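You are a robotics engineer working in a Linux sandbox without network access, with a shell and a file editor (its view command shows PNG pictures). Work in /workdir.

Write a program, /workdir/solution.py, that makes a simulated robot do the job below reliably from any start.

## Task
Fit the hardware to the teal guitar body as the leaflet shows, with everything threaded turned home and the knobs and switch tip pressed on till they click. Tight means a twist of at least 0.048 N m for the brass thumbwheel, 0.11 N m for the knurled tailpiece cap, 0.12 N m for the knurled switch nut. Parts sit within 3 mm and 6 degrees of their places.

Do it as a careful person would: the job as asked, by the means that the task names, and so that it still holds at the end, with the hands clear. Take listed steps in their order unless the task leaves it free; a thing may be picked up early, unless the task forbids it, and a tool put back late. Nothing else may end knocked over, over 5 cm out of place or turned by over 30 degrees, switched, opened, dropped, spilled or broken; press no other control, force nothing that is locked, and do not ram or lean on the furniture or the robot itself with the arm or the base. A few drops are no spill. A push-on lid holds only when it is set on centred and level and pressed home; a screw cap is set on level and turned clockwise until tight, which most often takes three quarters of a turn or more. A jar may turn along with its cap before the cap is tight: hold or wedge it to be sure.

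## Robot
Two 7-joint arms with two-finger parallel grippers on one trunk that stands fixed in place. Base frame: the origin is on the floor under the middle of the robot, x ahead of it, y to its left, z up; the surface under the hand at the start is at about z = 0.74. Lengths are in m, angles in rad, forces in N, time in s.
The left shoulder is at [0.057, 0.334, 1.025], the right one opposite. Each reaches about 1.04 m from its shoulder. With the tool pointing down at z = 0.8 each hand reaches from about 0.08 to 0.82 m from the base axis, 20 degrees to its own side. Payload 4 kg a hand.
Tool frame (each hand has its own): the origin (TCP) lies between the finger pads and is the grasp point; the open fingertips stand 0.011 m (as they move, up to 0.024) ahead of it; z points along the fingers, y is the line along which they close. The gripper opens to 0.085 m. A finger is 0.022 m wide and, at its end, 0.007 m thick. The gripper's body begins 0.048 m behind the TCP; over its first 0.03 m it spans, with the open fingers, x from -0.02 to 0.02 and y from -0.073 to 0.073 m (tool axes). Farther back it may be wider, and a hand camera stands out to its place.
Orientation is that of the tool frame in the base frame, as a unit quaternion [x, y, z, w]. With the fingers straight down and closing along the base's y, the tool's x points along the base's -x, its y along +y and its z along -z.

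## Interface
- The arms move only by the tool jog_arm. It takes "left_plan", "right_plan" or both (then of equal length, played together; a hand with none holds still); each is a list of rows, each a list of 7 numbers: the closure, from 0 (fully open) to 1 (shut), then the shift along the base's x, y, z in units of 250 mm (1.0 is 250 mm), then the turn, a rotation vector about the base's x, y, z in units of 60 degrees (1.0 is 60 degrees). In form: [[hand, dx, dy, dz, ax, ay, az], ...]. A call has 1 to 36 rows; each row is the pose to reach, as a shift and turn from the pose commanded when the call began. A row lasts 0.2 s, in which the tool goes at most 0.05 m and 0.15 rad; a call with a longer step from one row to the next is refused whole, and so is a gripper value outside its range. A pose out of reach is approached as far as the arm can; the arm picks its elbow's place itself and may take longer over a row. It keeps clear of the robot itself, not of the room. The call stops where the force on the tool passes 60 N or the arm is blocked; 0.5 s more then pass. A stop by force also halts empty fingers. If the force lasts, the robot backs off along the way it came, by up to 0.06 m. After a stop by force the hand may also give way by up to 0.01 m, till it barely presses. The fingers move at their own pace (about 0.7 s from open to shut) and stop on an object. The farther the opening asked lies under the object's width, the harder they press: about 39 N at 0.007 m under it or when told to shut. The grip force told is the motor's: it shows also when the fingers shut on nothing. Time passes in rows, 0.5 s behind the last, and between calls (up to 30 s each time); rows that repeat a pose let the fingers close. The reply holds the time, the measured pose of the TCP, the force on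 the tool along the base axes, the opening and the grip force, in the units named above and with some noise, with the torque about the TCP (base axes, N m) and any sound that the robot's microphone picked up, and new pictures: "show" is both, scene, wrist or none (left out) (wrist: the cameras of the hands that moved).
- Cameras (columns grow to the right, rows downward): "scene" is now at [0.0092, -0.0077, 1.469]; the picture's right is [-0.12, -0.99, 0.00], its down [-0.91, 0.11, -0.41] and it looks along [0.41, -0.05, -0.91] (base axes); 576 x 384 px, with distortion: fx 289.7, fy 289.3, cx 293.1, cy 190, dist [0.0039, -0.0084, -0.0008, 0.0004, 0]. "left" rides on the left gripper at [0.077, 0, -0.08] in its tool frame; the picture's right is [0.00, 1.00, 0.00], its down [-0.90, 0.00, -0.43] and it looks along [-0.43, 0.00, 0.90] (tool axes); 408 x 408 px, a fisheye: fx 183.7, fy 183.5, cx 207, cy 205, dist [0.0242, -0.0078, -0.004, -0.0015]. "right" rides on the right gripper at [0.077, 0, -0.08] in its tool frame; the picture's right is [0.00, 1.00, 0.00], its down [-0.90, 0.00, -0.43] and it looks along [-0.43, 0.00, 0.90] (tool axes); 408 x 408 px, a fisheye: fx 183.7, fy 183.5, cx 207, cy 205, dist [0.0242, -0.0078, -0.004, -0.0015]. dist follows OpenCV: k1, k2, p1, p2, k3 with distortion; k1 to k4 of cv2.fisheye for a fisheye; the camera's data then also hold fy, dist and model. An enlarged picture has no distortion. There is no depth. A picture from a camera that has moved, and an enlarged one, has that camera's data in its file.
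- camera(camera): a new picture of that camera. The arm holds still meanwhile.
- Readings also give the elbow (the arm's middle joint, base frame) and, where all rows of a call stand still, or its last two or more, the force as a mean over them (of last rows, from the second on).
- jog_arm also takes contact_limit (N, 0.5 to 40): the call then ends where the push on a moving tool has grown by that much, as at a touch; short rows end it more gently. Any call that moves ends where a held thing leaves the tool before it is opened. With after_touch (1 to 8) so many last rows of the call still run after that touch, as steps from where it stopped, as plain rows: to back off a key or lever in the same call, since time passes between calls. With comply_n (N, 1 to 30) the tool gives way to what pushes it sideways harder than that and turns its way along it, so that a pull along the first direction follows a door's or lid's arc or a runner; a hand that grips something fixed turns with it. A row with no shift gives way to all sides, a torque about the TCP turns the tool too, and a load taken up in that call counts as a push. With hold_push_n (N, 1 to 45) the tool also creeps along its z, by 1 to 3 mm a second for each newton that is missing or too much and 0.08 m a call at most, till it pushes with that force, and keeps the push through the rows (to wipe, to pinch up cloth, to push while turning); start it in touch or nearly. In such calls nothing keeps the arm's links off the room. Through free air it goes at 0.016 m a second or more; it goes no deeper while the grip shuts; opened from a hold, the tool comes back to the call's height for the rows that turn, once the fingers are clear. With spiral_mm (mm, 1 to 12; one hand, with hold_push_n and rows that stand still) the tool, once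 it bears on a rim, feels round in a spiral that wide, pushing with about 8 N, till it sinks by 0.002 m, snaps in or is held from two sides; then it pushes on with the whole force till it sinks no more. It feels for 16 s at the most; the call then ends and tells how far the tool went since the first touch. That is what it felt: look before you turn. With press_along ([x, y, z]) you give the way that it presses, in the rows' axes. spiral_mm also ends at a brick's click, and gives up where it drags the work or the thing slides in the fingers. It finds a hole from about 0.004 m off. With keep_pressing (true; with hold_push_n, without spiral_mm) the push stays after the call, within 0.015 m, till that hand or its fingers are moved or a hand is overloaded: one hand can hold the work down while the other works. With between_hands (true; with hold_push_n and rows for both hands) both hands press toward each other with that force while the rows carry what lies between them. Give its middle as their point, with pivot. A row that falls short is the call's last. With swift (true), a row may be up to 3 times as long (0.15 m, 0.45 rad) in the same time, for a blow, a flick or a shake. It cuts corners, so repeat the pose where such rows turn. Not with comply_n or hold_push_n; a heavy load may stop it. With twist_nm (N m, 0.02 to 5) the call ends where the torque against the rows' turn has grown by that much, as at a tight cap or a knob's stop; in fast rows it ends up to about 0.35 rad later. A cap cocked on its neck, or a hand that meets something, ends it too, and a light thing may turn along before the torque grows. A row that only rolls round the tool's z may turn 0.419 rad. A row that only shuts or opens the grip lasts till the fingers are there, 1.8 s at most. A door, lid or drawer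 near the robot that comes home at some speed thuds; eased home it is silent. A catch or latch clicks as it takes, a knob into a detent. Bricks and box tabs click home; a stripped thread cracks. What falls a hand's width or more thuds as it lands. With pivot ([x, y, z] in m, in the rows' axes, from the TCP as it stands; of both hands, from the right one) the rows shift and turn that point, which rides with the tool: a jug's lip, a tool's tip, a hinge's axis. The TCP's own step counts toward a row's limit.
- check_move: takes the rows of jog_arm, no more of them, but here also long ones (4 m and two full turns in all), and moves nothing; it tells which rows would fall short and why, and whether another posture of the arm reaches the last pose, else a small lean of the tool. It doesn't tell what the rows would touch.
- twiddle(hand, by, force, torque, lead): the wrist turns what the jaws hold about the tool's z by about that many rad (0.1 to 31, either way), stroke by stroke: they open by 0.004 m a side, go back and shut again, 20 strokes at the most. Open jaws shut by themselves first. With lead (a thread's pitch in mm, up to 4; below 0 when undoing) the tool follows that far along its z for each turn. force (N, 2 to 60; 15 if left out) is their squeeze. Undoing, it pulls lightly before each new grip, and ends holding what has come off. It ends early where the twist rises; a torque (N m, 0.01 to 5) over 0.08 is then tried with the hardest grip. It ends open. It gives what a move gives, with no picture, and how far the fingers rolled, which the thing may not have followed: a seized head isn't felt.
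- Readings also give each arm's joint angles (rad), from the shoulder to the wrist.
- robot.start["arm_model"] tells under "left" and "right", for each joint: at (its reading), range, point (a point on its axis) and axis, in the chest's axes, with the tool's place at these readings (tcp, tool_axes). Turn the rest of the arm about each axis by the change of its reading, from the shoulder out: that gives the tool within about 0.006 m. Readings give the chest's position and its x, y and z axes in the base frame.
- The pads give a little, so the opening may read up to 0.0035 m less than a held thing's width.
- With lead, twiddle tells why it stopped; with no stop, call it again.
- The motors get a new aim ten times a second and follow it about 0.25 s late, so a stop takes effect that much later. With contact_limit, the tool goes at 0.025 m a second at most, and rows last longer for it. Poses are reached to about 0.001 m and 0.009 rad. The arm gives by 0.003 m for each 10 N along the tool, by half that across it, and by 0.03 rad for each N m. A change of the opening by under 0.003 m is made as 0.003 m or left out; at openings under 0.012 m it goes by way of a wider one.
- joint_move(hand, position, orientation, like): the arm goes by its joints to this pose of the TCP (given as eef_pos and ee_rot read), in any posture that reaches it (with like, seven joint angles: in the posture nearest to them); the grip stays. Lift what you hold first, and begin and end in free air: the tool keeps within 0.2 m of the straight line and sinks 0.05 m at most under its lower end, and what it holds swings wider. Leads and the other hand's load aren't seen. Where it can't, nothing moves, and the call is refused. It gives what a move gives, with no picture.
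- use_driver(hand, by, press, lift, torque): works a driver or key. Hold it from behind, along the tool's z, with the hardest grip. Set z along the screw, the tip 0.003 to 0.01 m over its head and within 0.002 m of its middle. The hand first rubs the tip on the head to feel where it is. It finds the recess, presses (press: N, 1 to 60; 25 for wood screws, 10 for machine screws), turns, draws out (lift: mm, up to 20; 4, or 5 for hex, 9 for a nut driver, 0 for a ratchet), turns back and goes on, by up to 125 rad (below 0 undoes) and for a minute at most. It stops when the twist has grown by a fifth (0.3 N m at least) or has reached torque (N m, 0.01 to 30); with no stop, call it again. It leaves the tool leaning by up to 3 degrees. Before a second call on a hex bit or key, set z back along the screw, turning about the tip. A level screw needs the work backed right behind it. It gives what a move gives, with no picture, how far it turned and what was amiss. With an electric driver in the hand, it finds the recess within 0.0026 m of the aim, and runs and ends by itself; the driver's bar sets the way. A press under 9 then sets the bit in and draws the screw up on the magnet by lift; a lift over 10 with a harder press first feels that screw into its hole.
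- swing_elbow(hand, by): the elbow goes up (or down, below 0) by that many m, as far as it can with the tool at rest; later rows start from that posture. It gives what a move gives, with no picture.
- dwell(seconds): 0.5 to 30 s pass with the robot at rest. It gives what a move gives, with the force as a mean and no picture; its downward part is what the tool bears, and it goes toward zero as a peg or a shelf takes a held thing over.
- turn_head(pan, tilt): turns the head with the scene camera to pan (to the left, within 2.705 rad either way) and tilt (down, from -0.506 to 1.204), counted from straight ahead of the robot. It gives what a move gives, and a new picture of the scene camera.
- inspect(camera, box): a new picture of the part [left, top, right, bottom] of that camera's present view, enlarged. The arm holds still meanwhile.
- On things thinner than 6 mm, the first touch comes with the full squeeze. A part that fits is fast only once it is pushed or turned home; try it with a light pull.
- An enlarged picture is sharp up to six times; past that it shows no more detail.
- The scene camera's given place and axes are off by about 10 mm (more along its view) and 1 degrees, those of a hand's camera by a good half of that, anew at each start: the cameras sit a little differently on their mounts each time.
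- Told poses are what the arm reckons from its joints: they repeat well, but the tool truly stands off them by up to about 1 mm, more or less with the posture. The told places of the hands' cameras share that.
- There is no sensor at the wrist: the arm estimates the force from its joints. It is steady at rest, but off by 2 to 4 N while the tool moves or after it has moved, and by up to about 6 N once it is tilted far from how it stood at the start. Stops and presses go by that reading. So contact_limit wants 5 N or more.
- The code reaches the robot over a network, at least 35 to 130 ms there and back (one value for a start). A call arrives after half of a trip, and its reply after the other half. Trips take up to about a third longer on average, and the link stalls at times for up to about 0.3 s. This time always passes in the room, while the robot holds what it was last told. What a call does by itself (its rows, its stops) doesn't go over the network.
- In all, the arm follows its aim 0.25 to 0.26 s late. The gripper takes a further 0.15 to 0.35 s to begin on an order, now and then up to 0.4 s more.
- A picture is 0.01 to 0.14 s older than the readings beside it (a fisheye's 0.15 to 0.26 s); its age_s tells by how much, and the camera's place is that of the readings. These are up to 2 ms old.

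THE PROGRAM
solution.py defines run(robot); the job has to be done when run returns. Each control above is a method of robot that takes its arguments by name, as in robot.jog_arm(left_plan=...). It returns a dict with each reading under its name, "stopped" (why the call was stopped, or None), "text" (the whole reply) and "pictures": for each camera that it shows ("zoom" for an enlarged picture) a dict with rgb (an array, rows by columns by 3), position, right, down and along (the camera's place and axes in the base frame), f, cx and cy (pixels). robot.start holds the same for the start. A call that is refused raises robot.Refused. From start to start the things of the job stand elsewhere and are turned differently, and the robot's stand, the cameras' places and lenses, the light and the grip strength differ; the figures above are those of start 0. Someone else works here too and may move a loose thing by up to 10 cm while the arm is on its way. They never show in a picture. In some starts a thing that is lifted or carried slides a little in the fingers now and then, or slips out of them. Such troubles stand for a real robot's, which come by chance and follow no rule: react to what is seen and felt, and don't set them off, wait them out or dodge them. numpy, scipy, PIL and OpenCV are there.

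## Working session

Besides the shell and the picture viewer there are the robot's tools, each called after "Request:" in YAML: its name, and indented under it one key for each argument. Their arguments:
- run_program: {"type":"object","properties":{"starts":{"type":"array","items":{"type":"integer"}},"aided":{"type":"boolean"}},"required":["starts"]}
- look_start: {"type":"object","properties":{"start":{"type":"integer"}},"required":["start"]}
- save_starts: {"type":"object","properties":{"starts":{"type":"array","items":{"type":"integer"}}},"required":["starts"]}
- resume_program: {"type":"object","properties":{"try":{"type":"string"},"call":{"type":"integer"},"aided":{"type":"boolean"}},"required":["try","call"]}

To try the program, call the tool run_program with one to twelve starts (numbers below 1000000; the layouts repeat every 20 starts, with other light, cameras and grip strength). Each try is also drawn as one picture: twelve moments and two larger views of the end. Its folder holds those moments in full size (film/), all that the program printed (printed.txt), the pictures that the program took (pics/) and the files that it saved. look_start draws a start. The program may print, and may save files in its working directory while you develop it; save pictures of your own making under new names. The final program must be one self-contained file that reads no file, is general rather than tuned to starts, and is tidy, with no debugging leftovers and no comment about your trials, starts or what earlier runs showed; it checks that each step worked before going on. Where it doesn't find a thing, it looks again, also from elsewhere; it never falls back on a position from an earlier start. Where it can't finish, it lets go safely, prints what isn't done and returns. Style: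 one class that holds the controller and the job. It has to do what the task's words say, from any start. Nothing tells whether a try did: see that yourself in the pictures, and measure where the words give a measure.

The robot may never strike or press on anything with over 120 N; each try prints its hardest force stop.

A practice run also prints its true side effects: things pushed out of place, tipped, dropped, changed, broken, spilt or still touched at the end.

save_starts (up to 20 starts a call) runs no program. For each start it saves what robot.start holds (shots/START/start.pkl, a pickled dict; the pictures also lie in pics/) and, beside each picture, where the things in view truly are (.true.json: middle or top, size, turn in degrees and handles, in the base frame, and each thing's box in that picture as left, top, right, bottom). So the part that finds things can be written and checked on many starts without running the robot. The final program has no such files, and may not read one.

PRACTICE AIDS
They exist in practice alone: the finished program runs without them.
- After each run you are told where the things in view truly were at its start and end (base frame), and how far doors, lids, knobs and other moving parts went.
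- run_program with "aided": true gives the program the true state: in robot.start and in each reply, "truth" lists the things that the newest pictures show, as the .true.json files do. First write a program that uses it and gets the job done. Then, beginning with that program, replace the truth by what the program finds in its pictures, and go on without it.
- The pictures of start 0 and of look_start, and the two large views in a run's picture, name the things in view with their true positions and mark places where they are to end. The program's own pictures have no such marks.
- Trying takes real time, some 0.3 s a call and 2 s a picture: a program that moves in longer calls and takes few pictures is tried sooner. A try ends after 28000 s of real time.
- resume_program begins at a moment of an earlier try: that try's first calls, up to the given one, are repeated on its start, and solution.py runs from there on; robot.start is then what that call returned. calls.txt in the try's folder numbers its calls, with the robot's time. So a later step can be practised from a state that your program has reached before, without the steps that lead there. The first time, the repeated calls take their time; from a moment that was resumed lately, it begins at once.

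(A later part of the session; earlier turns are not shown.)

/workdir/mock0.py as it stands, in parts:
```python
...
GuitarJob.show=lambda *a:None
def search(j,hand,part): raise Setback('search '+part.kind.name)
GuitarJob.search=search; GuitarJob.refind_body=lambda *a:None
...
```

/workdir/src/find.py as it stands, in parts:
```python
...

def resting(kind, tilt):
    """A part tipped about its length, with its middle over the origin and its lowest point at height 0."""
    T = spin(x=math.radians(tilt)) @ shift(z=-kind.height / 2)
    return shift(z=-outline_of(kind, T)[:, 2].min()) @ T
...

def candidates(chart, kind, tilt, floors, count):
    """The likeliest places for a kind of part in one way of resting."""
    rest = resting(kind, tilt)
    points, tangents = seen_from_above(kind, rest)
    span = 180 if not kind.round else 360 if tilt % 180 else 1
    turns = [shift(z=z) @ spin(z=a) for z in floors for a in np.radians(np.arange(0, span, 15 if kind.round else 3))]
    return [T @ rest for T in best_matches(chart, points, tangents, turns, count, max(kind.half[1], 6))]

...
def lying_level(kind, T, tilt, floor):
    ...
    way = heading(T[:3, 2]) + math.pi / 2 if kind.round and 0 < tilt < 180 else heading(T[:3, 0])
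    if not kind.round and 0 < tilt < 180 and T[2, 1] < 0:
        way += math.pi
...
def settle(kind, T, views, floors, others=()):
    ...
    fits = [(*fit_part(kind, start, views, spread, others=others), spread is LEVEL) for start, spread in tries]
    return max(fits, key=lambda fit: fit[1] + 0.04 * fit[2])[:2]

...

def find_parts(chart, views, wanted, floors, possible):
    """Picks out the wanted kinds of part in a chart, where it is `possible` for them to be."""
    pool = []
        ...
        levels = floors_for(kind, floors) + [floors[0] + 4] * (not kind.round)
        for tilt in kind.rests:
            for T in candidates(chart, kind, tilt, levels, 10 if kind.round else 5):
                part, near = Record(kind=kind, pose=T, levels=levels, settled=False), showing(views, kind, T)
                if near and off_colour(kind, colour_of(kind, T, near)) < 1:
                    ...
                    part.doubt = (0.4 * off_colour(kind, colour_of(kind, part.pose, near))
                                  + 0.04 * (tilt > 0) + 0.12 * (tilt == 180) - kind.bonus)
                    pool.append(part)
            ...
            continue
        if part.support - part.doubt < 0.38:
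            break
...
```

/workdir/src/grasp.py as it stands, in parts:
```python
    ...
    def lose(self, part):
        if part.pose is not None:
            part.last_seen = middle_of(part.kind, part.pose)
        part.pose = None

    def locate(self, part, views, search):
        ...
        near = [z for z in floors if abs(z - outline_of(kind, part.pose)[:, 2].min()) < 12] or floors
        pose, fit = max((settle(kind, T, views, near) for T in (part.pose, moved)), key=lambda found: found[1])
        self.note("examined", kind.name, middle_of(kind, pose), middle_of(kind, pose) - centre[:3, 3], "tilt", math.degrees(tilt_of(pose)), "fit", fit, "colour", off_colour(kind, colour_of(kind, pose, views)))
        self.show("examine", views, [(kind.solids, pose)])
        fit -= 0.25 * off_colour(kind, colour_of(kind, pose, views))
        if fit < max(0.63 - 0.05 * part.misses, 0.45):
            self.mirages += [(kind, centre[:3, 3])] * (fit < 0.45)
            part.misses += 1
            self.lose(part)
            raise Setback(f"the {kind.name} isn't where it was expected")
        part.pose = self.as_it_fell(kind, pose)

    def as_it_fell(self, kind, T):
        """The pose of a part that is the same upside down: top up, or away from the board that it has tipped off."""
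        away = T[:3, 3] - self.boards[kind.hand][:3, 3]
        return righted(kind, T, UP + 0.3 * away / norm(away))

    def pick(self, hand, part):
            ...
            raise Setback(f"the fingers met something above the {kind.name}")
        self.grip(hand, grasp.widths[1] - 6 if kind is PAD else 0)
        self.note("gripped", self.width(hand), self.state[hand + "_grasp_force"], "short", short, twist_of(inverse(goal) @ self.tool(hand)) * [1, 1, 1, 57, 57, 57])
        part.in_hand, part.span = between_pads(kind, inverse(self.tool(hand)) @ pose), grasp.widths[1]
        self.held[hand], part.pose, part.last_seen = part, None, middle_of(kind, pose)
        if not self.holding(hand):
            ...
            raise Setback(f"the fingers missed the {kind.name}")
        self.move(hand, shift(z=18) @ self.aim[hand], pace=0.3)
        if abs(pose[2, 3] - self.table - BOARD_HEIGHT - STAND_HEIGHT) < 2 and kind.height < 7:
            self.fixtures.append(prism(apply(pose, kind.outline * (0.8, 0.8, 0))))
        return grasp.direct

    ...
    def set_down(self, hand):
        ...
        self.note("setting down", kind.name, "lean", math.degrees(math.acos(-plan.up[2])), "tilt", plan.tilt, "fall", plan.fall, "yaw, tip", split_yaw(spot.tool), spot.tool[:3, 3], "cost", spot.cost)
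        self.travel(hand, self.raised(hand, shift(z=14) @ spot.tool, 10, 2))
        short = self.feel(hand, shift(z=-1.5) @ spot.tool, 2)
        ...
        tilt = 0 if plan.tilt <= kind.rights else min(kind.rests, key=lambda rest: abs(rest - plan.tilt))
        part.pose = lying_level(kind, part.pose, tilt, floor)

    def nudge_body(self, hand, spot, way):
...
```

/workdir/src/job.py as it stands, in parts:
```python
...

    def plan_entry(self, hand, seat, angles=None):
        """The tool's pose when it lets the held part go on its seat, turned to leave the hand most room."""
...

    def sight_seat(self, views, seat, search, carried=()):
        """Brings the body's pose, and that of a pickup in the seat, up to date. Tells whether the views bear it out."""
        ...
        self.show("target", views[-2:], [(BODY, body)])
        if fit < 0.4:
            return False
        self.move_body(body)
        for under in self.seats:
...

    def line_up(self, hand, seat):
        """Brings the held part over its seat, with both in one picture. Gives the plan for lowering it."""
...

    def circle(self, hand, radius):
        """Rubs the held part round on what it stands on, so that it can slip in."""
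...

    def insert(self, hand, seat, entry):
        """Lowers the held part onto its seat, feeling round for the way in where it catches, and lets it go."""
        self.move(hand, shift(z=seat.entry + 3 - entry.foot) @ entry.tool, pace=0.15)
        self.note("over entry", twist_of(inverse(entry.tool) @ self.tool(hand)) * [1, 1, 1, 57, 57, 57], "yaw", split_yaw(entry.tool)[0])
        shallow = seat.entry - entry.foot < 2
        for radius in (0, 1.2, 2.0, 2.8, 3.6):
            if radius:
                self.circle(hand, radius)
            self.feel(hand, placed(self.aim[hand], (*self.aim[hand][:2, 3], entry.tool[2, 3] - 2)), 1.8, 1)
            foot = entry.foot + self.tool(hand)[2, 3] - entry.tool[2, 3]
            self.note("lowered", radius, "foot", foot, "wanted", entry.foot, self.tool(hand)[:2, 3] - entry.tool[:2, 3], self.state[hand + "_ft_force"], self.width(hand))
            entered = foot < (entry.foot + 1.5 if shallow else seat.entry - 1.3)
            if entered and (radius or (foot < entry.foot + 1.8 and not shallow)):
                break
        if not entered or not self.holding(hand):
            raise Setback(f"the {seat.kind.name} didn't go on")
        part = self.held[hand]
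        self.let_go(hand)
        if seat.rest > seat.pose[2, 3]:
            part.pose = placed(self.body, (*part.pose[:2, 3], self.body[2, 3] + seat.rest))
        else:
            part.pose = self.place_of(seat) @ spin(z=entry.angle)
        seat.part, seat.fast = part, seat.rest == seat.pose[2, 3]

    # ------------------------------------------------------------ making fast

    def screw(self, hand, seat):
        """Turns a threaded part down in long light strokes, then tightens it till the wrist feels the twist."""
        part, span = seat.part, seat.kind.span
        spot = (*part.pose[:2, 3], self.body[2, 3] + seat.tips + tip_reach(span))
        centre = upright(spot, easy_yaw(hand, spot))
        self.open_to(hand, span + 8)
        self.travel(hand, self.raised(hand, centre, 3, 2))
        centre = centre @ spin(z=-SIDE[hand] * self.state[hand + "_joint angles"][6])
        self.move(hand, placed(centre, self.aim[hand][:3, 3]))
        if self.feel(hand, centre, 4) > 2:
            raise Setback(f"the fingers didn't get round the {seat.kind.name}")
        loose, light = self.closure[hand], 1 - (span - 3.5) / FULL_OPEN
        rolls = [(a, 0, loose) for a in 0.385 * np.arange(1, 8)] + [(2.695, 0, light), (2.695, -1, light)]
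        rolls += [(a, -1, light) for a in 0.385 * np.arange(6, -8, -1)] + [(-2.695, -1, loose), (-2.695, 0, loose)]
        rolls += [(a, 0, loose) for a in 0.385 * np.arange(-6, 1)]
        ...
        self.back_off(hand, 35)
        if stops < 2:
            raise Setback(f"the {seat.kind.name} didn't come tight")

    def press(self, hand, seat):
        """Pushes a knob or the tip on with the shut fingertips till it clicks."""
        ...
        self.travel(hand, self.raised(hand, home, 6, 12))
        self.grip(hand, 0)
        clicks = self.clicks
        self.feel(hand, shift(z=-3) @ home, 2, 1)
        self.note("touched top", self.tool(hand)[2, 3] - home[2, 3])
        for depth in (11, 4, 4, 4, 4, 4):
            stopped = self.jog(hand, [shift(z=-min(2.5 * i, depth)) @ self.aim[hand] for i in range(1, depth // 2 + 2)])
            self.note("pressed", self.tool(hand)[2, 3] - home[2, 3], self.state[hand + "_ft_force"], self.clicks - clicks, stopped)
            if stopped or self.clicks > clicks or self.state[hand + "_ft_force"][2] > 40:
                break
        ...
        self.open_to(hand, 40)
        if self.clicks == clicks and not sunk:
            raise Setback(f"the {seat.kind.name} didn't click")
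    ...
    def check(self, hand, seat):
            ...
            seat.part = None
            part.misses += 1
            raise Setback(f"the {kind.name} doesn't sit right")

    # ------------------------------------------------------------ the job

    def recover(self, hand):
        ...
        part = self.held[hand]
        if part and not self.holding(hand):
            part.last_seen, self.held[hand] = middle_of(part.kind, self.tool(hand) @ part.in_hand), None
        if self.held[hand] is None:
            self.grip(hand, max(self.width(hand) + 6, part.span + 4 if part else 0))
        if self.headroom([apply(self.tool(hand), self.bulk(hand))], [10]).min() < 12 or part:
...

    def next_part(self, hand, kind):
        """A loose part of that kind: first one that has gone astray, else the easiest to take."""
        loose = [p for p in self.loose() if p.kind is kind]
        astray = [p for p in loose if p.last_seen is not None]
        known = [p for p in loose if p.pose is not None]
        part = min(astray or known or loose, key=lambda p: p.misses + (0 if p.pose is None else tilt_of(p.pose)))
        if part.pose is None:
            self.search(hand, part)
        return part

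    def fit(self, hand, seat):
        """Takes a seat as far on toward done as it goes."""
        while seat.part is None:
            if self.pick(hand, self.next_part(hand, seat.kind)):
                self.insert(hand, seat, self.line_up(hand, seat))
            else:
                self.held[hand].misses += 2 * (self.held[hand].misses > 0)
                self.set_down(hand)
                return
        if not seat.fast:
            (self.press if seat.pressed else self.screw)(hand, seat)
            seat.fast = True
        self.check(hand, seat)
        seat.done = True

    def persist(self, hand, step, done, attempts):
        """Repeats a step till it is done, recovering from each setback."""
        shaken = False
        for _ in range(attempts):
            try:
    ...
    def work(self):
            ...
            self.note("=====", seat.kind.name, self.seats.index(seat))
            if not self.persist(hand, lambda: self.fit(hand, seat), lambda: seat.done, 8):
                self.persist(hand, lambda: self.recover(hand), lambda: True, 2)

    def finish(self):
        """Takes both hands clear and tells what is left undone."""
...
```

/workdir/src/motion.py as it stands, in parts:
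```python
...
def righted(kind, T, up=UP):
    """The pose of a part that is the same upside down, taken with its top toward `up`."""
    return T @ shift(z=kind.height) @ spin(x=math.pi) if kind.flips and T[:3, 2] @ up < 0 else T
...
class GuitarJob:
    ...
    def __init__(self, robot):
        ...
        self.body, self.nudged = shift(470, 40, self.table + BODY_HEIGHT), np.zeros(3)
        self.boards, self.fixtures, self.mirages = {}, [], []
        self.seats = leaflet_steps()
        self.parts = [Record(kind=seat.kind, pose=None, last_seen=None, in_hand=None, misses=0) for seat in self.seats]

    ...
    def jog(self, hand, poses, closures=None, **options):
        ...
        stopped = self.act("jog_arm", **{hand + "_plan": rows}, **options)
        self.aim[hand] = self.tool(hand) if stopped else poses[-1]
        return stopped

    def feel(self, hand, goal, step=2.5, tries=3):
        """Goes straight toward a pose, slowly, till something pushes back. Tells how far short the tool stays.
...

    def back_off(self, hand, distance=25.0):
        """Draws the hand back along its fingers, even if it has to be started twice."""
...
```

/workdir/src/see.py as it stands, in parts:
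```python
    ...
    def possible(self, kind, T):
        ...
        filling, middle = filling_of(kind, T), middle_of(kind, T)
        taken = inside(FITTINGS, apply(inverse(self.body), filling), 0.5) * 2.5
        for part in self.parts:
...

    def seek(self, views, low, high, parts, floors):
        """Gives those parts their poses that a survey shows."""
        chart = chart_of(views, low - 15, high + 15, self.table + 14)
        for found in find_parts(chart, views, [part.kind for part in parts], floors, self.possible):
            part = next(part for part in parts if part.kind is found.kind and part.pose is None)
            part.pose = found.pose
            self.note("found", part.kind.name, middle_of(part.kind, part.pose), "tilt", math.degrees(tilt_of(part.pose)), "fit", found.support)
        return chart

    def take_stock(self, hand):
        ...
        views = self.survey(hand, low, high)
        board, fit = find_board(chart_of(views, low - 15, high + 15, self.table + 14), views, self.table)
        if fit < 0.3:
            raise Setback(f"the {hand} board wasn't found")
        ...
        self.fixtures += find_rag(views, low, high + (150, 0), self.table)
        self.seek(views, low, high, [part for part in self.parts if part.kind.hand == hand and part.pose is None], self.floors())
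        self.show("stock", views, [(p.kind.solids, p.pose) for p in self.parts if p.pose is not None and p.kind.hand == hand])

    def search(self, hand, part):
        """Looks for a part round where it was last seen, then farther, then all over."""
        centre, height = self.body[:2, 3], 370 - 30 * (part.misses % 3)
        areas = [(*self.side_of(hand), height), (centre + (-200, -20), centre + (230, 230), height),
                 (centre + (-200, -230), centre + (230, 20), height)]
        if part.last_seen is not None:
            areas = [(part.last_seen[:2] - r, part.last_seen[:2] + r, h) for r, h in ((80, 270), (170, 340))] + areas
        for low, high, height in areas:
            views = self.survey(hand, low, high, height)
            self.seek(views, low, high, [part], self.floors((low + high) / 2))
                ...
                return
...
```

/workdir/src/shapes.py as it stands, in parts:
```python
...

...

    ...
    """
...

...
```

View /tmp/o.png

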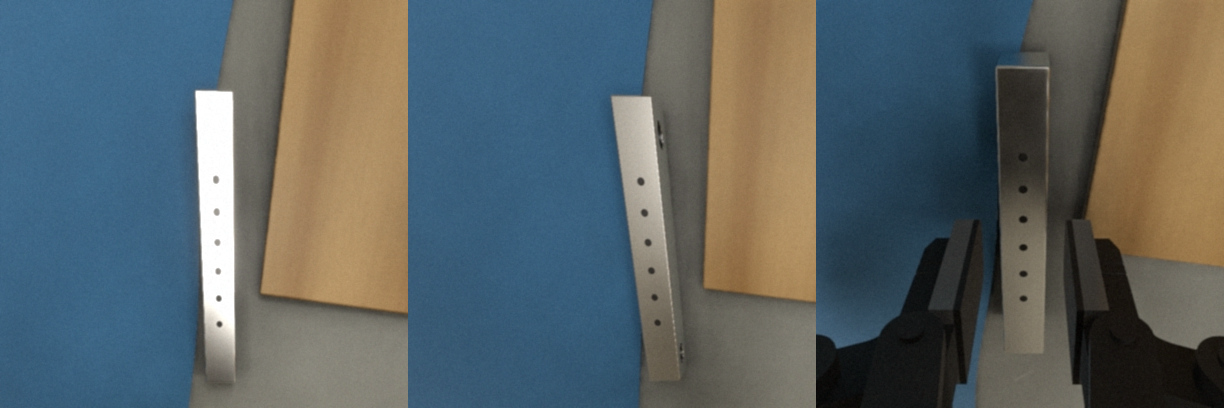

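```bash
cd /workdir && cp -r src old/src_018 && python3 - <<'EOF'
exec(open('/workdir/ed.py').read())
# ---- shapes
sub(H,'''rests=(0,), rights=30, flips=False, bonus=0.0):''','''usual=(0,), fallen=(), rights=30, flips=False, bonus=0.0):''')
sub(H,'''    """A sort of part: z is its way up, x its length; `flips` if it is the same upside down.

    The pads take it by a `wall` (from and to which height), `span` apart and best `bite` deep. It `rests` at some
    tilts, and let go at a tilt under `rights` it stands up. `bonus` favours it over plainer shapes in a search.
    """''','''    """A sort of part: z is its way up, x its length; `flips` if it looks the same upside down.

    The pads take it by a `wall` (from and to which height), `span` apart and best `bite` deep. It rests at some
    `usual` tilts and at others once `fallen`; let go at a tilt under `rights` it stands up. `bonus` favours it over
    plainer shapes in a search.
    """''')
sub(H,'rests=rests, rights=rights','usual=usual, rests=usual + fallen, rights=rights')
sub(H,'33.6, 6.8, rights=45','33.6, 6.8, fallen=(90,), rights=45')
sub(H,'37.6, 9, rights=40','37.6, 9, fallen=(90, 180, 270), rights=40')
sub(H,'37.8, 6.1, rights=40','37.8, 6.1, fallen=(90, 180, 270), rights=40')
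sub(H,'17.6, 5.5, rights=45','17.6, 5.5, fallen=(90, 180), rights=45')
sub(H,'19.4, 5.8, rights=45','19.4, 5.8, fallen=(90, 180), rights=45')
sub(H,'''[block(43.8, 6.75, 0.3, 0, 8.8)] + [drum(3.15, 0, 8.8, at=(x, 0), hollow=True) for x in (37, -37)],
              (44, 7), 10, "metal", (0, 8.8), 13.5, 7.3, (0, 90), rights=42)''','''[block(43.8, 6.75, 0.3, 0, 8.8), block(30, 4, 0.3, 8.8, 10, rims=[1])]
              + [drum(3.15, 0, 8.8, at=(x, 0), hollow=True) for x in (37, -37)],
              (44, 7), 10, "metal", (0, 8.8), 13.5, 7.3, (0, 90), (180, 270), rights=42, bonus=0.08)''')
sub(H,'(0, TIPPED, 90, 180), 36)','(0, TIPPED, 90, 180), rights=36)')
sub(H,'(0, TIPPED, 90, 180), 35, bonus','(0, TIPPED, 90, 180), rights=35, bonus')
sub(H,'part=None, fast=False, done=False)','part=None, fast=False, felt=False, done=False)')
# ---- find
sub(F,'''def resting(kind, tilt):
    """A part tipped about its length, with its middle over the origin and its lowest point at height 0."""
    T = spin(x=math.radians(tilt)) @''','''def resting(kind, tilt, pitch=0):
    """A part tipped about its length and across it, with its middle over the origin and its lowest point at height 0."""
    T = spin(y=math.radians(pitch)) @ spin(x=math.radians(tilt)) @''')
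sub(F,'''def candidates(chart, kind, tilt, floors, count):
    """The likeliest places for a kind of part in one way of resting."""
    rest = resting(kind, tilt)
    points, tangents = seen_from_above(kind, rest)
    span = 180 if not kind.round else 360 if tilt % 180 else 1
    turns = [shift(z=z) @ spin(z=a) for z in floors for a in np.radians(np.arange(0, span, 15 if kind.round else 3))]
''','''def attitudes(kind, effort):
    """The tilts and pitches at which to seek a part: as laid out, also as fallen, or leaning on something."""
    if effort < 2:
        return [(tilt, 0) for tilt in (kind.rests if effort else kind.usual)]
    tilts = range(0, 181, 20) if kind.round else range(0, 180 if kind.flips else 360, 30)
    return list(itertools.product(tilts, (0,) if kind.round else (0, 18, -18)))


def candidates(chart, kind, tilt, pitch, floors, count):
    """The likeliest places for a kind of part in one attitude."""
    rest = resting(kind, tilt, pitch)
    points, tangents = seen_from_above(kind, rest)
    span = 180 if not kind.round else 360 if tilt % 180 else 1
    turns = [shift(z=z) @ spin(z=a) for z in floors for a in np.radians(np.arange(0, span, 15 if kind.round else 3))]
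''')
sub(F,'if not kind.round and 0 < tilt < 180 and T[2, 1] < 0:','if not kind.round and tilt % 180 and T[2, 1] < 0:')
sub(F,'''    return max(fits, key=lambda fit: fit[1] + 0.04 * fit[2])[:2]''','''    return max(fits, key=lambda fit: fit[1] + 0.04 * fit[2] + kind.bonus * (tilt_of(fit[0]) < 0.8))[:2]''')
sub(F,'''def find_parts(chart, views, wanted, floors, possible):
    """Picks out the wanted kinds of part in a chart, where it is `possible` for them to be."""''','''def find_parts(chart, views, wanted, floors, possible, effort, least):
    """Picks out the wanted kinds of part in a chart, where it is `possible` for them to be and they fit at `least` so well."""''')
sub(F,'''        for tilt in kind.rests:
            for T in candidates(chart, kind, tilt, levels, 10 if kind.round else 5):
''','''        heights = np.arange(floors[0], max(floors) + 27, 5.0) if effort == 2 else levels
        for tilt, pitch in attitudes(kind, effort):
            for T in candidates(chart, kind, tilt, pitch, heights, (10 if kind.round else 5) // max(effort, 1)):
''')
sub(F,'''+ 0.04 * (tilt > 0) + 0.12 * (tilt == 180) - kind.bonus)''','''+ 0.04 * (tilt > 0) + 0.12 * (tilt == 180) - kind.bonus * (tilt in kind.usual))''')
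sub(F,'if part.support - part.doubt < 0.38:','if part.support - part.doubt < least:')
# ---- motion
sub(M,'''"""The pose of a part that is the same upside down, taken''','''"""The pose of a part that looks the same upside down, taken''')
sub(M,'pose=None, last_seen=None, in_hand=None, misses=0)','pose=None, last_pose=None, in_hand=None, sided=False, misses=0)')
sub(M,'''        self.aim[hand] = self.tool(hand) if stopped else poses[-1]
''','''        self.aim[hand] = self.tool(hand) if stopped else poses[-1]
        if stopped and self.held[hand] and not self.holding(hand):
            raise Setback(f"the {self.held[hand].kind.name} slipped out of the fingers")
''')
sub(M,'''    def back_off(self''','''    def carry(self, hand, goal):
        """Takes a held part to a pose, slowly and low over whatever it passes, so that it can't fall far."""
        here, bulk = self.aim[hand], self.bulk(hand)
        poses = [here] + [within_reach(hand, T, 3) for T in self.path(hand, [goal], 0.25)]
        spots = np.array([T[:3, 3] for T in poses])
        room = 13 + self.held[hand].kind.half[0] / 6
        needs = spots[:, 2] + room - self.headroom([apply(T, bulk) for T in poses], [14])[0]
        along = np.cumsum(np.r_[0, np.linalg.norm(np.diff(spots[:, :2], axis=0), axis=1) + 3])
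        heights = (needs - 0.8 * np.abs(along - along[:, None])).max(axis=1)
        self.move(hand, *(within_reach(hand, placed(T, (*T[:2, 3], z))) for T, z in zip(poses, heights)), goal, pace=0.5)

    def back_off(self''')
# ---- see
sub(S,'taken = inside(FITTINGS, apply','taken = inside(BODY, apply')
sub(S,'''    def seek(self, views, low, high, parts, floors):
        """Gives those parts their poses that a survey shows."""
        chart = chart_of(views, low - 15, high + 15, self.table + 14)
        for found in find_parts(chart, views, [part.kind for part in parts], floors, self.possible):
            part = next(part for part in parts if part.kind is found.kind and part.pose is None)
            part.pose = found.pose
''','''    def as_it_fell(self, part, T):
        """Which way up a part is that looks the same either way, judging by the way in which it has toppled."""
        if part.sided:
            axis = part.last_pose[:3, 2]
            return righted(part.kind, T, axis - 0.05 * UP * (axis @ (middle_of(part.kind, T) - middle_of(part.kind, part.last_pose))))
        return righted(part.kind, T, UP + 0.3 * unit(T[:3, 3] - self.boards[part.kind.hand][:3, 3]))

    def seek(self, chart, views, parts, floors, effort=0, least=0.38):
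        """Gives those parts their poses that a survey shows."""
        for found in find_parts(chart, views, [part.kind for part in parts], floors, self.possible, effort, least):
            part = next(part for part in parts if part.kind is found.kind and part.pose is None)
            part.pose = self.as_it_fell(part, found.pose)
''')
sub(S,'''"fit", found.support)
        return chart
''','''"fit", found.support, "effort", effort)
''')
sub(S,'''        board, fit = find_board(chart_of(views, low - 15, high + 15, self.table + 14), views, self.table)
''','''        chart = chart_of(views, low - 15, high + 15, self.table + 14)
        board, fit = find_board(chart, views, self.table)
''')
sub(S,'self.seek(views, low, high, [part for','self.seek(chart, views, [part for')
s=open(S).read(); s=s[:s.index('    def search(')]+'''    def search(self, hand, part):
        """Looks for a part round where it was last seen, then farther, then all over; less fussily each time."""
        centre, height = self.body[:2, 3], 370 - 30 * (part.misses % 3)
        areas = [(*self.side_of(hand), height, 1), (centre + (-200, -20), centre + (230, 230), height, 1),
                 (centre + (-200, -230), centre + (230, 20), height, 1)]
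        if part.last_pose is not None:
            spot = middle_of(part.kind, part.last_pose)[:2]
            areas = [(spot - r, spot + r, h, 2) for r, h in ((85, 270), (170, 340))] + areas
        self.open_to(hand, FULL_OPEN)
        for low, high, height, most in areas:
            views = self.survey(hand, low, high, height)
            chart = chart_of(views, low - 15, high + 15, self.table + 14)
            for effort in range(1, most + 1):
                if part.pose is None:
                    self.seek(chart, views, [part], self.floors((low + high) / 2), effort, max(0.63 - 0.08 * part.searches, 0.38))
            self.show("search", views, [(part.kind.solids, part.pose)] * (part.pose is not None))
            if part.pose is not None:
                return
        part.misses += 1
        part.searches += 1
        raise Setback(f"the {part.kind.name} wasn't found")
'''
open(S,'w').write(s)
sub(M,'sided=False, misses=0)','sided=False, misses=0, searches=0)')
# ---- grasp
sub(G,'''            part.last_seen = middle_of(part.kind, part.pose)
''','''            part.last_pose = part.pose
''')
sub(G,'''        pose, fit = max((settle(kind, T, views, near) for T in (part.pose, moved)), key=lambda found: found[1])
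''','''        others = [(p.kind.solids, p.pose) for p in self.parts if p is not part and p.pose is not None
                  and norm(p.pose[:3, 3] - centre[:3, 3]) < kind.half[0] + p.kind.half[0] + 5]
        pose, fit = max((settle(kind, T, views, near, others) for T in (part.pose, moved)), key=lambda found: found[1])
''')
sub(G,'''        if fit < max(0.63 - 0.05 * part.misses, 0.45):
            self.mirages += [(kind, centre[:3, 3])] * (fit < 0.45)
''','''        if fit < max(0.62 - 0.06 * part.searches, 0.45):
            self.mirages.append((kind, centre[:3, 3]))
''')
sub(G,'''        part.pose = self.as_it_fell(kind, pose)

    def as_it_fell(self, kind, T):
        """The pose of a part that is the same upside down: top up, or away from the board that it has tipped off."""
        away = T[:3, 3] - self.boards[kind.hand][:3, 3]
        return righted(kind, T, UP + 0.3 * away / norm(away))
''','''        part.last_pose = part.pose if part.sided else part.last_pose
        part.pose = self.as_it_fell(part, pose)
''')
sub(G,'''            part.misses += 1
            raise Setback(f"the {kind.name} has moved")''','''            part.misses += 1
            if fit < 0.25:
                self.lose(part)
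            raise Setback(f"the {kind.name} has moved")''')
sub(G,'''part.pose, part.last_seen = part, None, middle_of(kind, pose)''','''part.pose, part.last_pose = part, None, pose''')
sub(G,'''self.grip(hand, grasp.widths[1] - 6 if kind is PAD else 0)''','''self.grip(hand, 0)''')
sub(G,'''self.move(hand, shift(z=18) @ self.aim[hand], pace=0.3)
        if abs(pose[2, 3] - self.table - BOARD_HEIGHT - STAND_HEIGHT) < 2 and kind.height < 7:
            self.fixtures.append(prism(apply(pose, kind.outline * (0.8, 0.8, 0))))
''','''if abs(middle_of(kind, pose)[2] - kind.height / 2 - self.table - BOARD_HEIGHT - STAND_HEIGHT) < 2 and kind.height < 7:
            self.fixtures.append(prism(apply(pose, kind.outline * (0.8, 0.8, 0))))
        self.move(hand, shift(z=10) @ self.aim[hand], pace=0.2)
''')
sub(G,'self.travel(hand, self.raised(hand, shift(z=14) @ spot.tool, 10, 2))','self.carry(hand, self.raised(hand, shift(z=12) @ spot.tool, 8, 2))')
sub(G,'''        part.pose = lying_level(kind, part.pose, tilt, floor)
''','''        part.pose = part.last_pose = lying_level(kind, part.pose, tilt, floor)
''')
# ---- job
s=open(J).read()
def cut(s,a,b,new): i=s.index(a); k=s.index(b,i); return s[:i]+new+s[k:]
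s=cut(s,'    def plan_entry(','    def sight_seat(','''    def laid_on(self, seat):
        """Where a part comes to rest when it is only laid on its seat."""
        return shift(z=seat.rest - seat.pose[2, 3]) @ self.place_of(seat)

    def plan_entry(self, hand, seat, in_hand, span, angles=None):
        """The tool's pose when it lets a part go on its seat, turned to leave the hand most room."""
        skin, laid, options = gripper_skin(span), self.laid_on(seat), []
        for angle in angles or np.arange(0, 2 * math.pi, math.pi / 12 if seat.kind.round else math.pi):
            tool = laid @ spin(z=angle) @ inverse(in_hand)
            above = max(self.body[2, 3] + 0.5 - apply(tool, skin)[:, 2].min(), 0)
            if above < max(seat.entry - seat.rest - 2, 0.5) and tool[2, 2] < -0.85:
                options.append(Record(tool=shift(z=above) @ tool, widths=(span + 8, span), angle=angle,
                                      foot=seat.rest + above, cost=0))
        return self.choose(hand, options)

''')
s=cut(s,'        if fit < 0.4:\n            return False','        self.move_body(body)','''        if fit < 0.4 or support([sight(views[-1], BODY, body, others=[*carried, *self.fitted()])], {"thing": body}) < 0.25:
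            return False
''')
s=cut(s,'    def line_up(','    def circle(','''    def mouth_of(self, seat):
        """The corners of the space through which a part goes onto its seat."""
        a, b = seat.kind.half
        return apply(self.body @ shift(*seat.pose[:2, 3]), list(itertools.product((-a, a), (-b, b), (0, seat.entry))))

    def view_seat(self, hand, seat, part):
        """Close views of a seat from the hand, still empty, turned as it will bring the part."""
        grasp, entry = self.plan_grasp(hand, part), None
        if grasp and grasp.direct:
            entry = self.plan_entry(hand, seat, inverse(grasp.tool) @ part.pose, grasp.widths[1])
        self.open_to(hand, FULL_OPEN)
        for attempt in range(2):
            if attempt:
                self.refind_body(hand)
            mouth = self.mouth_of(seat)
            views = self.views_round(hand, mouth, split_yaw(entry.tool)[0] if entry else easy_yaw(hand, mouth[0]), 10)
            if self.sight_seat(views, seat, 5):
                return views
        raise Setback(f"the place for the {seat.kind.name} wasn't made out")

    def line_up(self, hand, seat, views):
        """Brings the held part over its seat, with both in one picture. Gives the plan for lowering it."""
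        part, kind = self.held[hand], seat.kind
        top = max([seat.entry] + [s.z[-1] for s in FITTINGS if norm(s.at - seat.pose[:2, 3]) < 3])
        for _ in range(4):
            entry = self.plan_entry(hand, seat, part.in_hand, part.span)
            if entry is None:
                break
            self.carry(hand, shift(z=top + 9 - entry.foot) @ entry.tool)
            view = self.look(hand, np.vstack([self.mouth_of(seat), outline_of(kind, self.tool(hand) @ part.in_hand)]), 8)
            if self.fit_held(hand, view) < 2.5:
                if not self.sight_seat(views + [view], seat, 0, [(kind.solids, view.tool @ part.in_hand)]):
                    raise Setback("the body has moved")
                entry = self.plan_entry(hand, seat, part.in_hand, part.span, [entry.angle])
                if entry:
                    return entry
        raise Setback(f"the {kind.name} can't go on as it is held")

''')
s=cut(s,'    def insert(','    # ------------------------------------------------------------ making fast','''    def insert(self, hand, seat, entry):
        """Lowers the held part onto its seat, feeling round for the way in where it catches, and lets it go."""
        part, kind, clicks = self.held[hand], seat.kind, self.clicks
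        self.move(hand, shift(z=seat.entry + 3 - entry.foot) @ entry.tool, pace=0.15)
        self.note("over entry", twist_of(inverse(entry.tool) @ self.tool(hand)) * [1, 1, 1, 57, 57, 57], "yaw", split_yaw(entry.tool)[0])
        shallow, threaded = seat.entry - entry.foot < 2, bool(seat.twist and kind.flips)
        for radius in (0, 1.2, 2.0, 2.8, 3.6):
            if radius:
                self.circle(hand, radius)
            self.feel(hand, placed(self.aim[hand], (*self.aim[hand][:2, 3], entry.tool[2, 3] - 2 - 2.5 * threaded)), 1.8, 1)
            foot = entry.foot + self.tool(hand)[2, 3] - entry.tool[2, 3]
            self.note("lowered", radius, "foot", foot, "wanted", entry.foot, self.tool(hand)[:2, 3] - entry.tool[:2, 3], self.state[hand + "_ft_force"], self.width(hand))
            entered = foot < (entry.foot + 1.5 if shallow else seat.entry - 1.3)
            if entered and (radius or (foot < entry.foot + 1.8 and not shallow)):
                break
        if not entered or not self.holding(hand):
            raise Setback(f"the {kind.name} didn't go on")
        if threaded and foot < seat.rest - 2.4:
            part.in_hand, part.sided = righted(kind, part.in_hand), True
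            raise Setback(f"the {kind.name} slides over its thread and must be turned over")
        if kind is TIP:
            start = self.aim[hand]
            self.jog(hand, [shift(z=z) @ start for z in np.linspace(0, seat.pose[2, 3] - 8 - foot, 8)])
            self.note("pushed", entry.foot + self.tool(hand)[2, 3] - entry.tool[2, 3], self.state[hand + "_ft_force"], self.clicks - clicks)
            self.jog(hand, [placed(start, (*start[:2, 3], self.tool(hand)[2, 3]))])
        self.let_go(hand)
        self.lay(seat, part, entry.angle)
        seat.felt = seat.pressed and self.clicks > clicks
        seat.fast |= seat.felt

    def lay(self, seat, part, angle=0.0):
        """Takes a part to lie on its seat."""
        part.pose, part.sided = self.laid_on(seat) @ spin(z=angle), False
        seat.part, seat.fast, seat.felt = part, seat.rest == seat.pose[2, 3], False

    def unseat(self, seat, why):
        """Takes a part to be loose again."""
        seat.part.misses += 1
        seat.part = None
        raise Setback(f"the {seat.kind.name} {why}")

''')
s=s.replace('''        if stops < 2:
            raise Setback(f"the {seat.kind.name} didn't come tight")
''','''        if stops < 2:
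            raise Setback(f"the {seat.kind.name} didn't come tight")
        seat.felt = True
''')
s=cut(s,'        clicks = self.clicks\n        self.feel(hand, shift(z=-3)','        for depth in','''        clicks = self.clicks
        short = self.feel(hand, shift(z=-3.2) @ home, 2, 1)
        self.note("touched top", self.tool(hand)[2, 3] - home[2, 3], short)
        if short < 0.8:
            self.lose(part)
            self.unseat(seat, "has come off")
''')
s=cut(s,'        if self.clicks == clicks and not sunk:','    # ------------------------------------------------------------ the job','''        seat.felt = self.clicks > clicks
        if not seat.felt and not sunk:
            raise Setback(f"the {seat.kind.name} didn't click")

    def misplacement(self, kind, T, place):
        """How far off a place a part is, as a share of what is allowed."""
        off = inverse(place) @ righted(kind, T)
        turned = 0 if kind.round else wrap(heading(off[:3, 0]), math.pi)
        return max(norm(middle_of(kind, off) - UP * kind.height / 2) / 3, math.degrees(math.hypot(tilt_of(off), turned)) / 6)

    def check(self, hand, seat):
        """Looks whether a part sits in its place. One that doesn't counts as loose again."""
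        part, kind = seat.part, seat.kind
        place = seat.pose if seat.fast else shift(*seat.pose[:2, 3], seat.rest)
        part.pose = placed(part.pose, (*part.pose[:2, 3], self.body[2, 3] + place[2, 3]))
        outline, yaw = outline_of(kind, part.pose), split_yaw(self.aim[hand])[0]
        self.open_to(hand, max(kind.span + 14, 40))
        self.station(hand, middle_of(kind, part.pose) + apply(spin(z=yaw), (45, 0, 160)), yaw)
        views = [self.look(hand, outline, 12)]
        others = [([BODY[0]] + RECESSES, self.body)] + self.fitted(seat)
        pose, fit = fit_part(kind, part.pose, views, LEVEL, others=others)
        self.note("checked", twist_of(inverse(self.body @ place) @ pose)[:3], self.misplacement(kind, pose, self.body @ place), "fit", fit, "colour", off_colour(kind, colour_of(kind, pose, views)))
        self.show("check", views, [(kind.solids, pose)])
        if fit < 0.72 or self.misplacement(kind, pose, self.body @ place) > 0.6:
            views += self.views_round(hand, outline, yaw, 25)
            body, body_fit = self.fit_body(views, seat.pose[:3, 3], 80, 4)
            if body_fit > 0.5:
                self.move_body(body)
            pose, fit = settle(kind, part.pose, views, [self.body[2, 3] + place[2, 3]], others)
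            self.note("checked again", twist_of(inverse(self.body @ place) @ pose) * [1, 1, 1, 57, 57, 57], self.misplacement(kind, pose, self.body @ place), "fit", fit, body_fit)
            self.show("recheck", views, [(kind.solids, pose)])
        if seat.felt:
            return
        if fit < 0.62:
            self.lose(part)
            self.unseat(seat, "isn't in its place")
        part.pose = pose
        if self.misplacement(kind, pose, self.body @ place) > 0.9:
            self.unseat(seat, "doesn't sit right")

''')
s=cut(s,'        if part and not self.holding(hand):','        if self.held[hand] is None:','''        if part and not self.holding(hand):
            part.last_pose, part.sided, self.held[hand] = self.tool(hand) @ part.in_hand, False, None
            self.dropped = part
''')
s=cut(s,'    def next_part(','    def persist(','''    def next_part(self, hand, kind):
        """A loose part of that kind: first one that has gone astray, else the easiest to take."""
        loose = [p for p in self.loose() if p.kind is kind]
        astray = [p for p in loose if p.last_pose is not None]
        known = [p for p in loose if p.pose is not None]
        part = min(astray or known or loose, key=lambda p: p.misses + (0 if p.pose is None else tilt_of(p.pose)))
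        if part.pose is None:
            self.search(hand, part)
        return part

    def fit(self, hand, seat):
        """Takes a seat as far on toward done as it goes."""
        part, self.dropped = self.dropped, None
        if part and part.kind is seat.kind and norm((part.last_pose - self.place_of(seat))[:2, 3]) < 15:
            self.lay(seat, part)
            self.check(hand, seat)
        if seat.part is None:
            part = self.next_part(hand, seat.kind)
            views = self.view_seat(hand, seat, part) if tilt_of(part.pose) < 0.8 else None
            if not self.pick(hand, part) or views is None:
                return self.set_down(hand)
            self.insert(hand, seat, self.line_up(hand, seat, views))
        if not seat.fast:
            (self.press if seat.pressed else self.screw)(hand, seat)
            seat.fast = True
        self.check(hand, seat)
        seat.done = True

''')
s=cut(s,'            if not self.persist(hand, lambda: self.fit(hand, seat)','    def finish(','''            if not self.persist(hand, lambda: self.fit(hand, seat), lambda: seat.done, 16):
                self.persist(hand, lambda: self.recover(hand), lambda: True, 2)
                return

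''')
open(J,'w').write(s)
sub(M,'self.boards, self.fixtures, self.mirages = {}, [], []','self.boards, self.fixtures, self.mirages, self.dropped = {}, [], [], None')
EOF
grep -n "last_seen\|misses" src/*.py | cut -c1-170; sed -n '/def screw/,/def press/p' src/job.py
```

```text
src/grasp.py:29:            part.misses += 1
src/grasp.py:39:        yaw = split_yaw(grasp.tool)[0] if grasp and part.misses % 2 == 0 else easy_yaw(hand, part.pose[:3, 3]) + 0.8 * math.sin(2 * part.misses)
src/grasp.py:56:            part.misses += 1
src/grasp.py:63:            part.misses += 1
src/grasp.py:70:            part.misses += 1
src/grasp.py:170:        part.misses += 1
src/grasp.py:173:                if self.plan_grasp(hand, other) and other.misses < 2:
src/grasp.py:174:                    other.misses += 1
src/job.py:125:        seat.part.misses += 1
src/job.py:146:        for _ in range(5 if part.misses == 0 or part.pose[2, 3] > self.body[2, 3] + seat.rest - 1 else 0):
src/job.py:249:        part = min(astray or known or loose, key=lambda p: p.misses + (0 if p.pose is None else tilt_of(p.pose)))
src/motion.py:141:        self.parts = [Record(kind=seat.kind, pose=None, last_pose=None, in_hand=None, sided=False, misses=0, searches=0) for seat in self.seats]
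src/see.py:219:        centre, height = self.body[:2, 3], 370 - 30 * (part.misses % 3)
src/see.py:235:        part.misses += 1
    def screw(self, hand, seat):
        """Turns a threaded part down in long light strokes, then tightens it till the wrist feels the twist."""
        part, span = seat.part, seat.kind.span
        spot = (*part.pose[:2, 3], self.body[2, 3] + seat.tips + tip_reach(span))
        centre = upright(spot, easy_yaw(hand, spot))
        self.open_to(hand, span + 8)
        self.travel(hand, self.raised(hand, centre, 3, 2))
        centre = centre @ spin(z=-SIDE[hand] * self.state[hand + "_joint angles"][6])
        self.move(hand, placed(centre, self.aim[hand][:3, 3]))
        if self.feel(hand, centre, 4) > 2:
            raise Setback(f"the fingers didn't get round the {seat.kind.name}")
        loose, light = self.closure[hand], 1 - (span - 3.5) / FULL_OPEN
        rolls = [(a, 0, loose) for a in 0.385 * np.arange(1, 8)] + [(2.695, 0, light), (2.695, -1, light)]
        rolls += [(a, -1, light) for a in 0.385 * np.arange(6, -8, -1)] + [(-2.695, -1, loose), (-2.695, 0, loose)]
        rolls += [(a, 0, loose) for a in 0.385 * np.arange(-6, 1)]
        for _ in range(5 if part.misses == 0 or part.pose[2, 3] > self.body[2, 3] + seat.rest - 1 else 0):
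            start = self.aim[hand]
            stopped = self.jog(hand, [start @ shift(z=-down) @ spin(z=-a) for a, down, _ in rolls], [grip for *_, grip in rolls])
            self.note("strokes", stopped, self.tool(hand)[:3, 3] - centre[:3, 3], self.state[hand + "_joint angles"][6], self.state[hand + "_ft_force"])
            if stopped:
                raise Setback(f"turning the {seat.kind.name} was stopped: {stopped}")
        part.pose = placed(part.pose, (*part.pose[:2, 3], self.body[2, 3] + seat.pose[2, 3]))
        stops = 0
        for _ in range(6):
            stopped = self.act("twiddle", hand=hand, by=8.0, force=15, torque=seat.twist, lead=0.3) or ""
            self.aim[hand] = self.tool(hand)
            stops = stops + 1 if "twist" in stopped else 0
            if stops == 2:
                break
        self.open_to(hand, span + 9)
        self.back_off(hand, 35)
        if stops < 2:
            raise Setback(f"the {seat.kind.name} didn't come tight")
        seat.felt = True

    def press(self, hand, seat):
```

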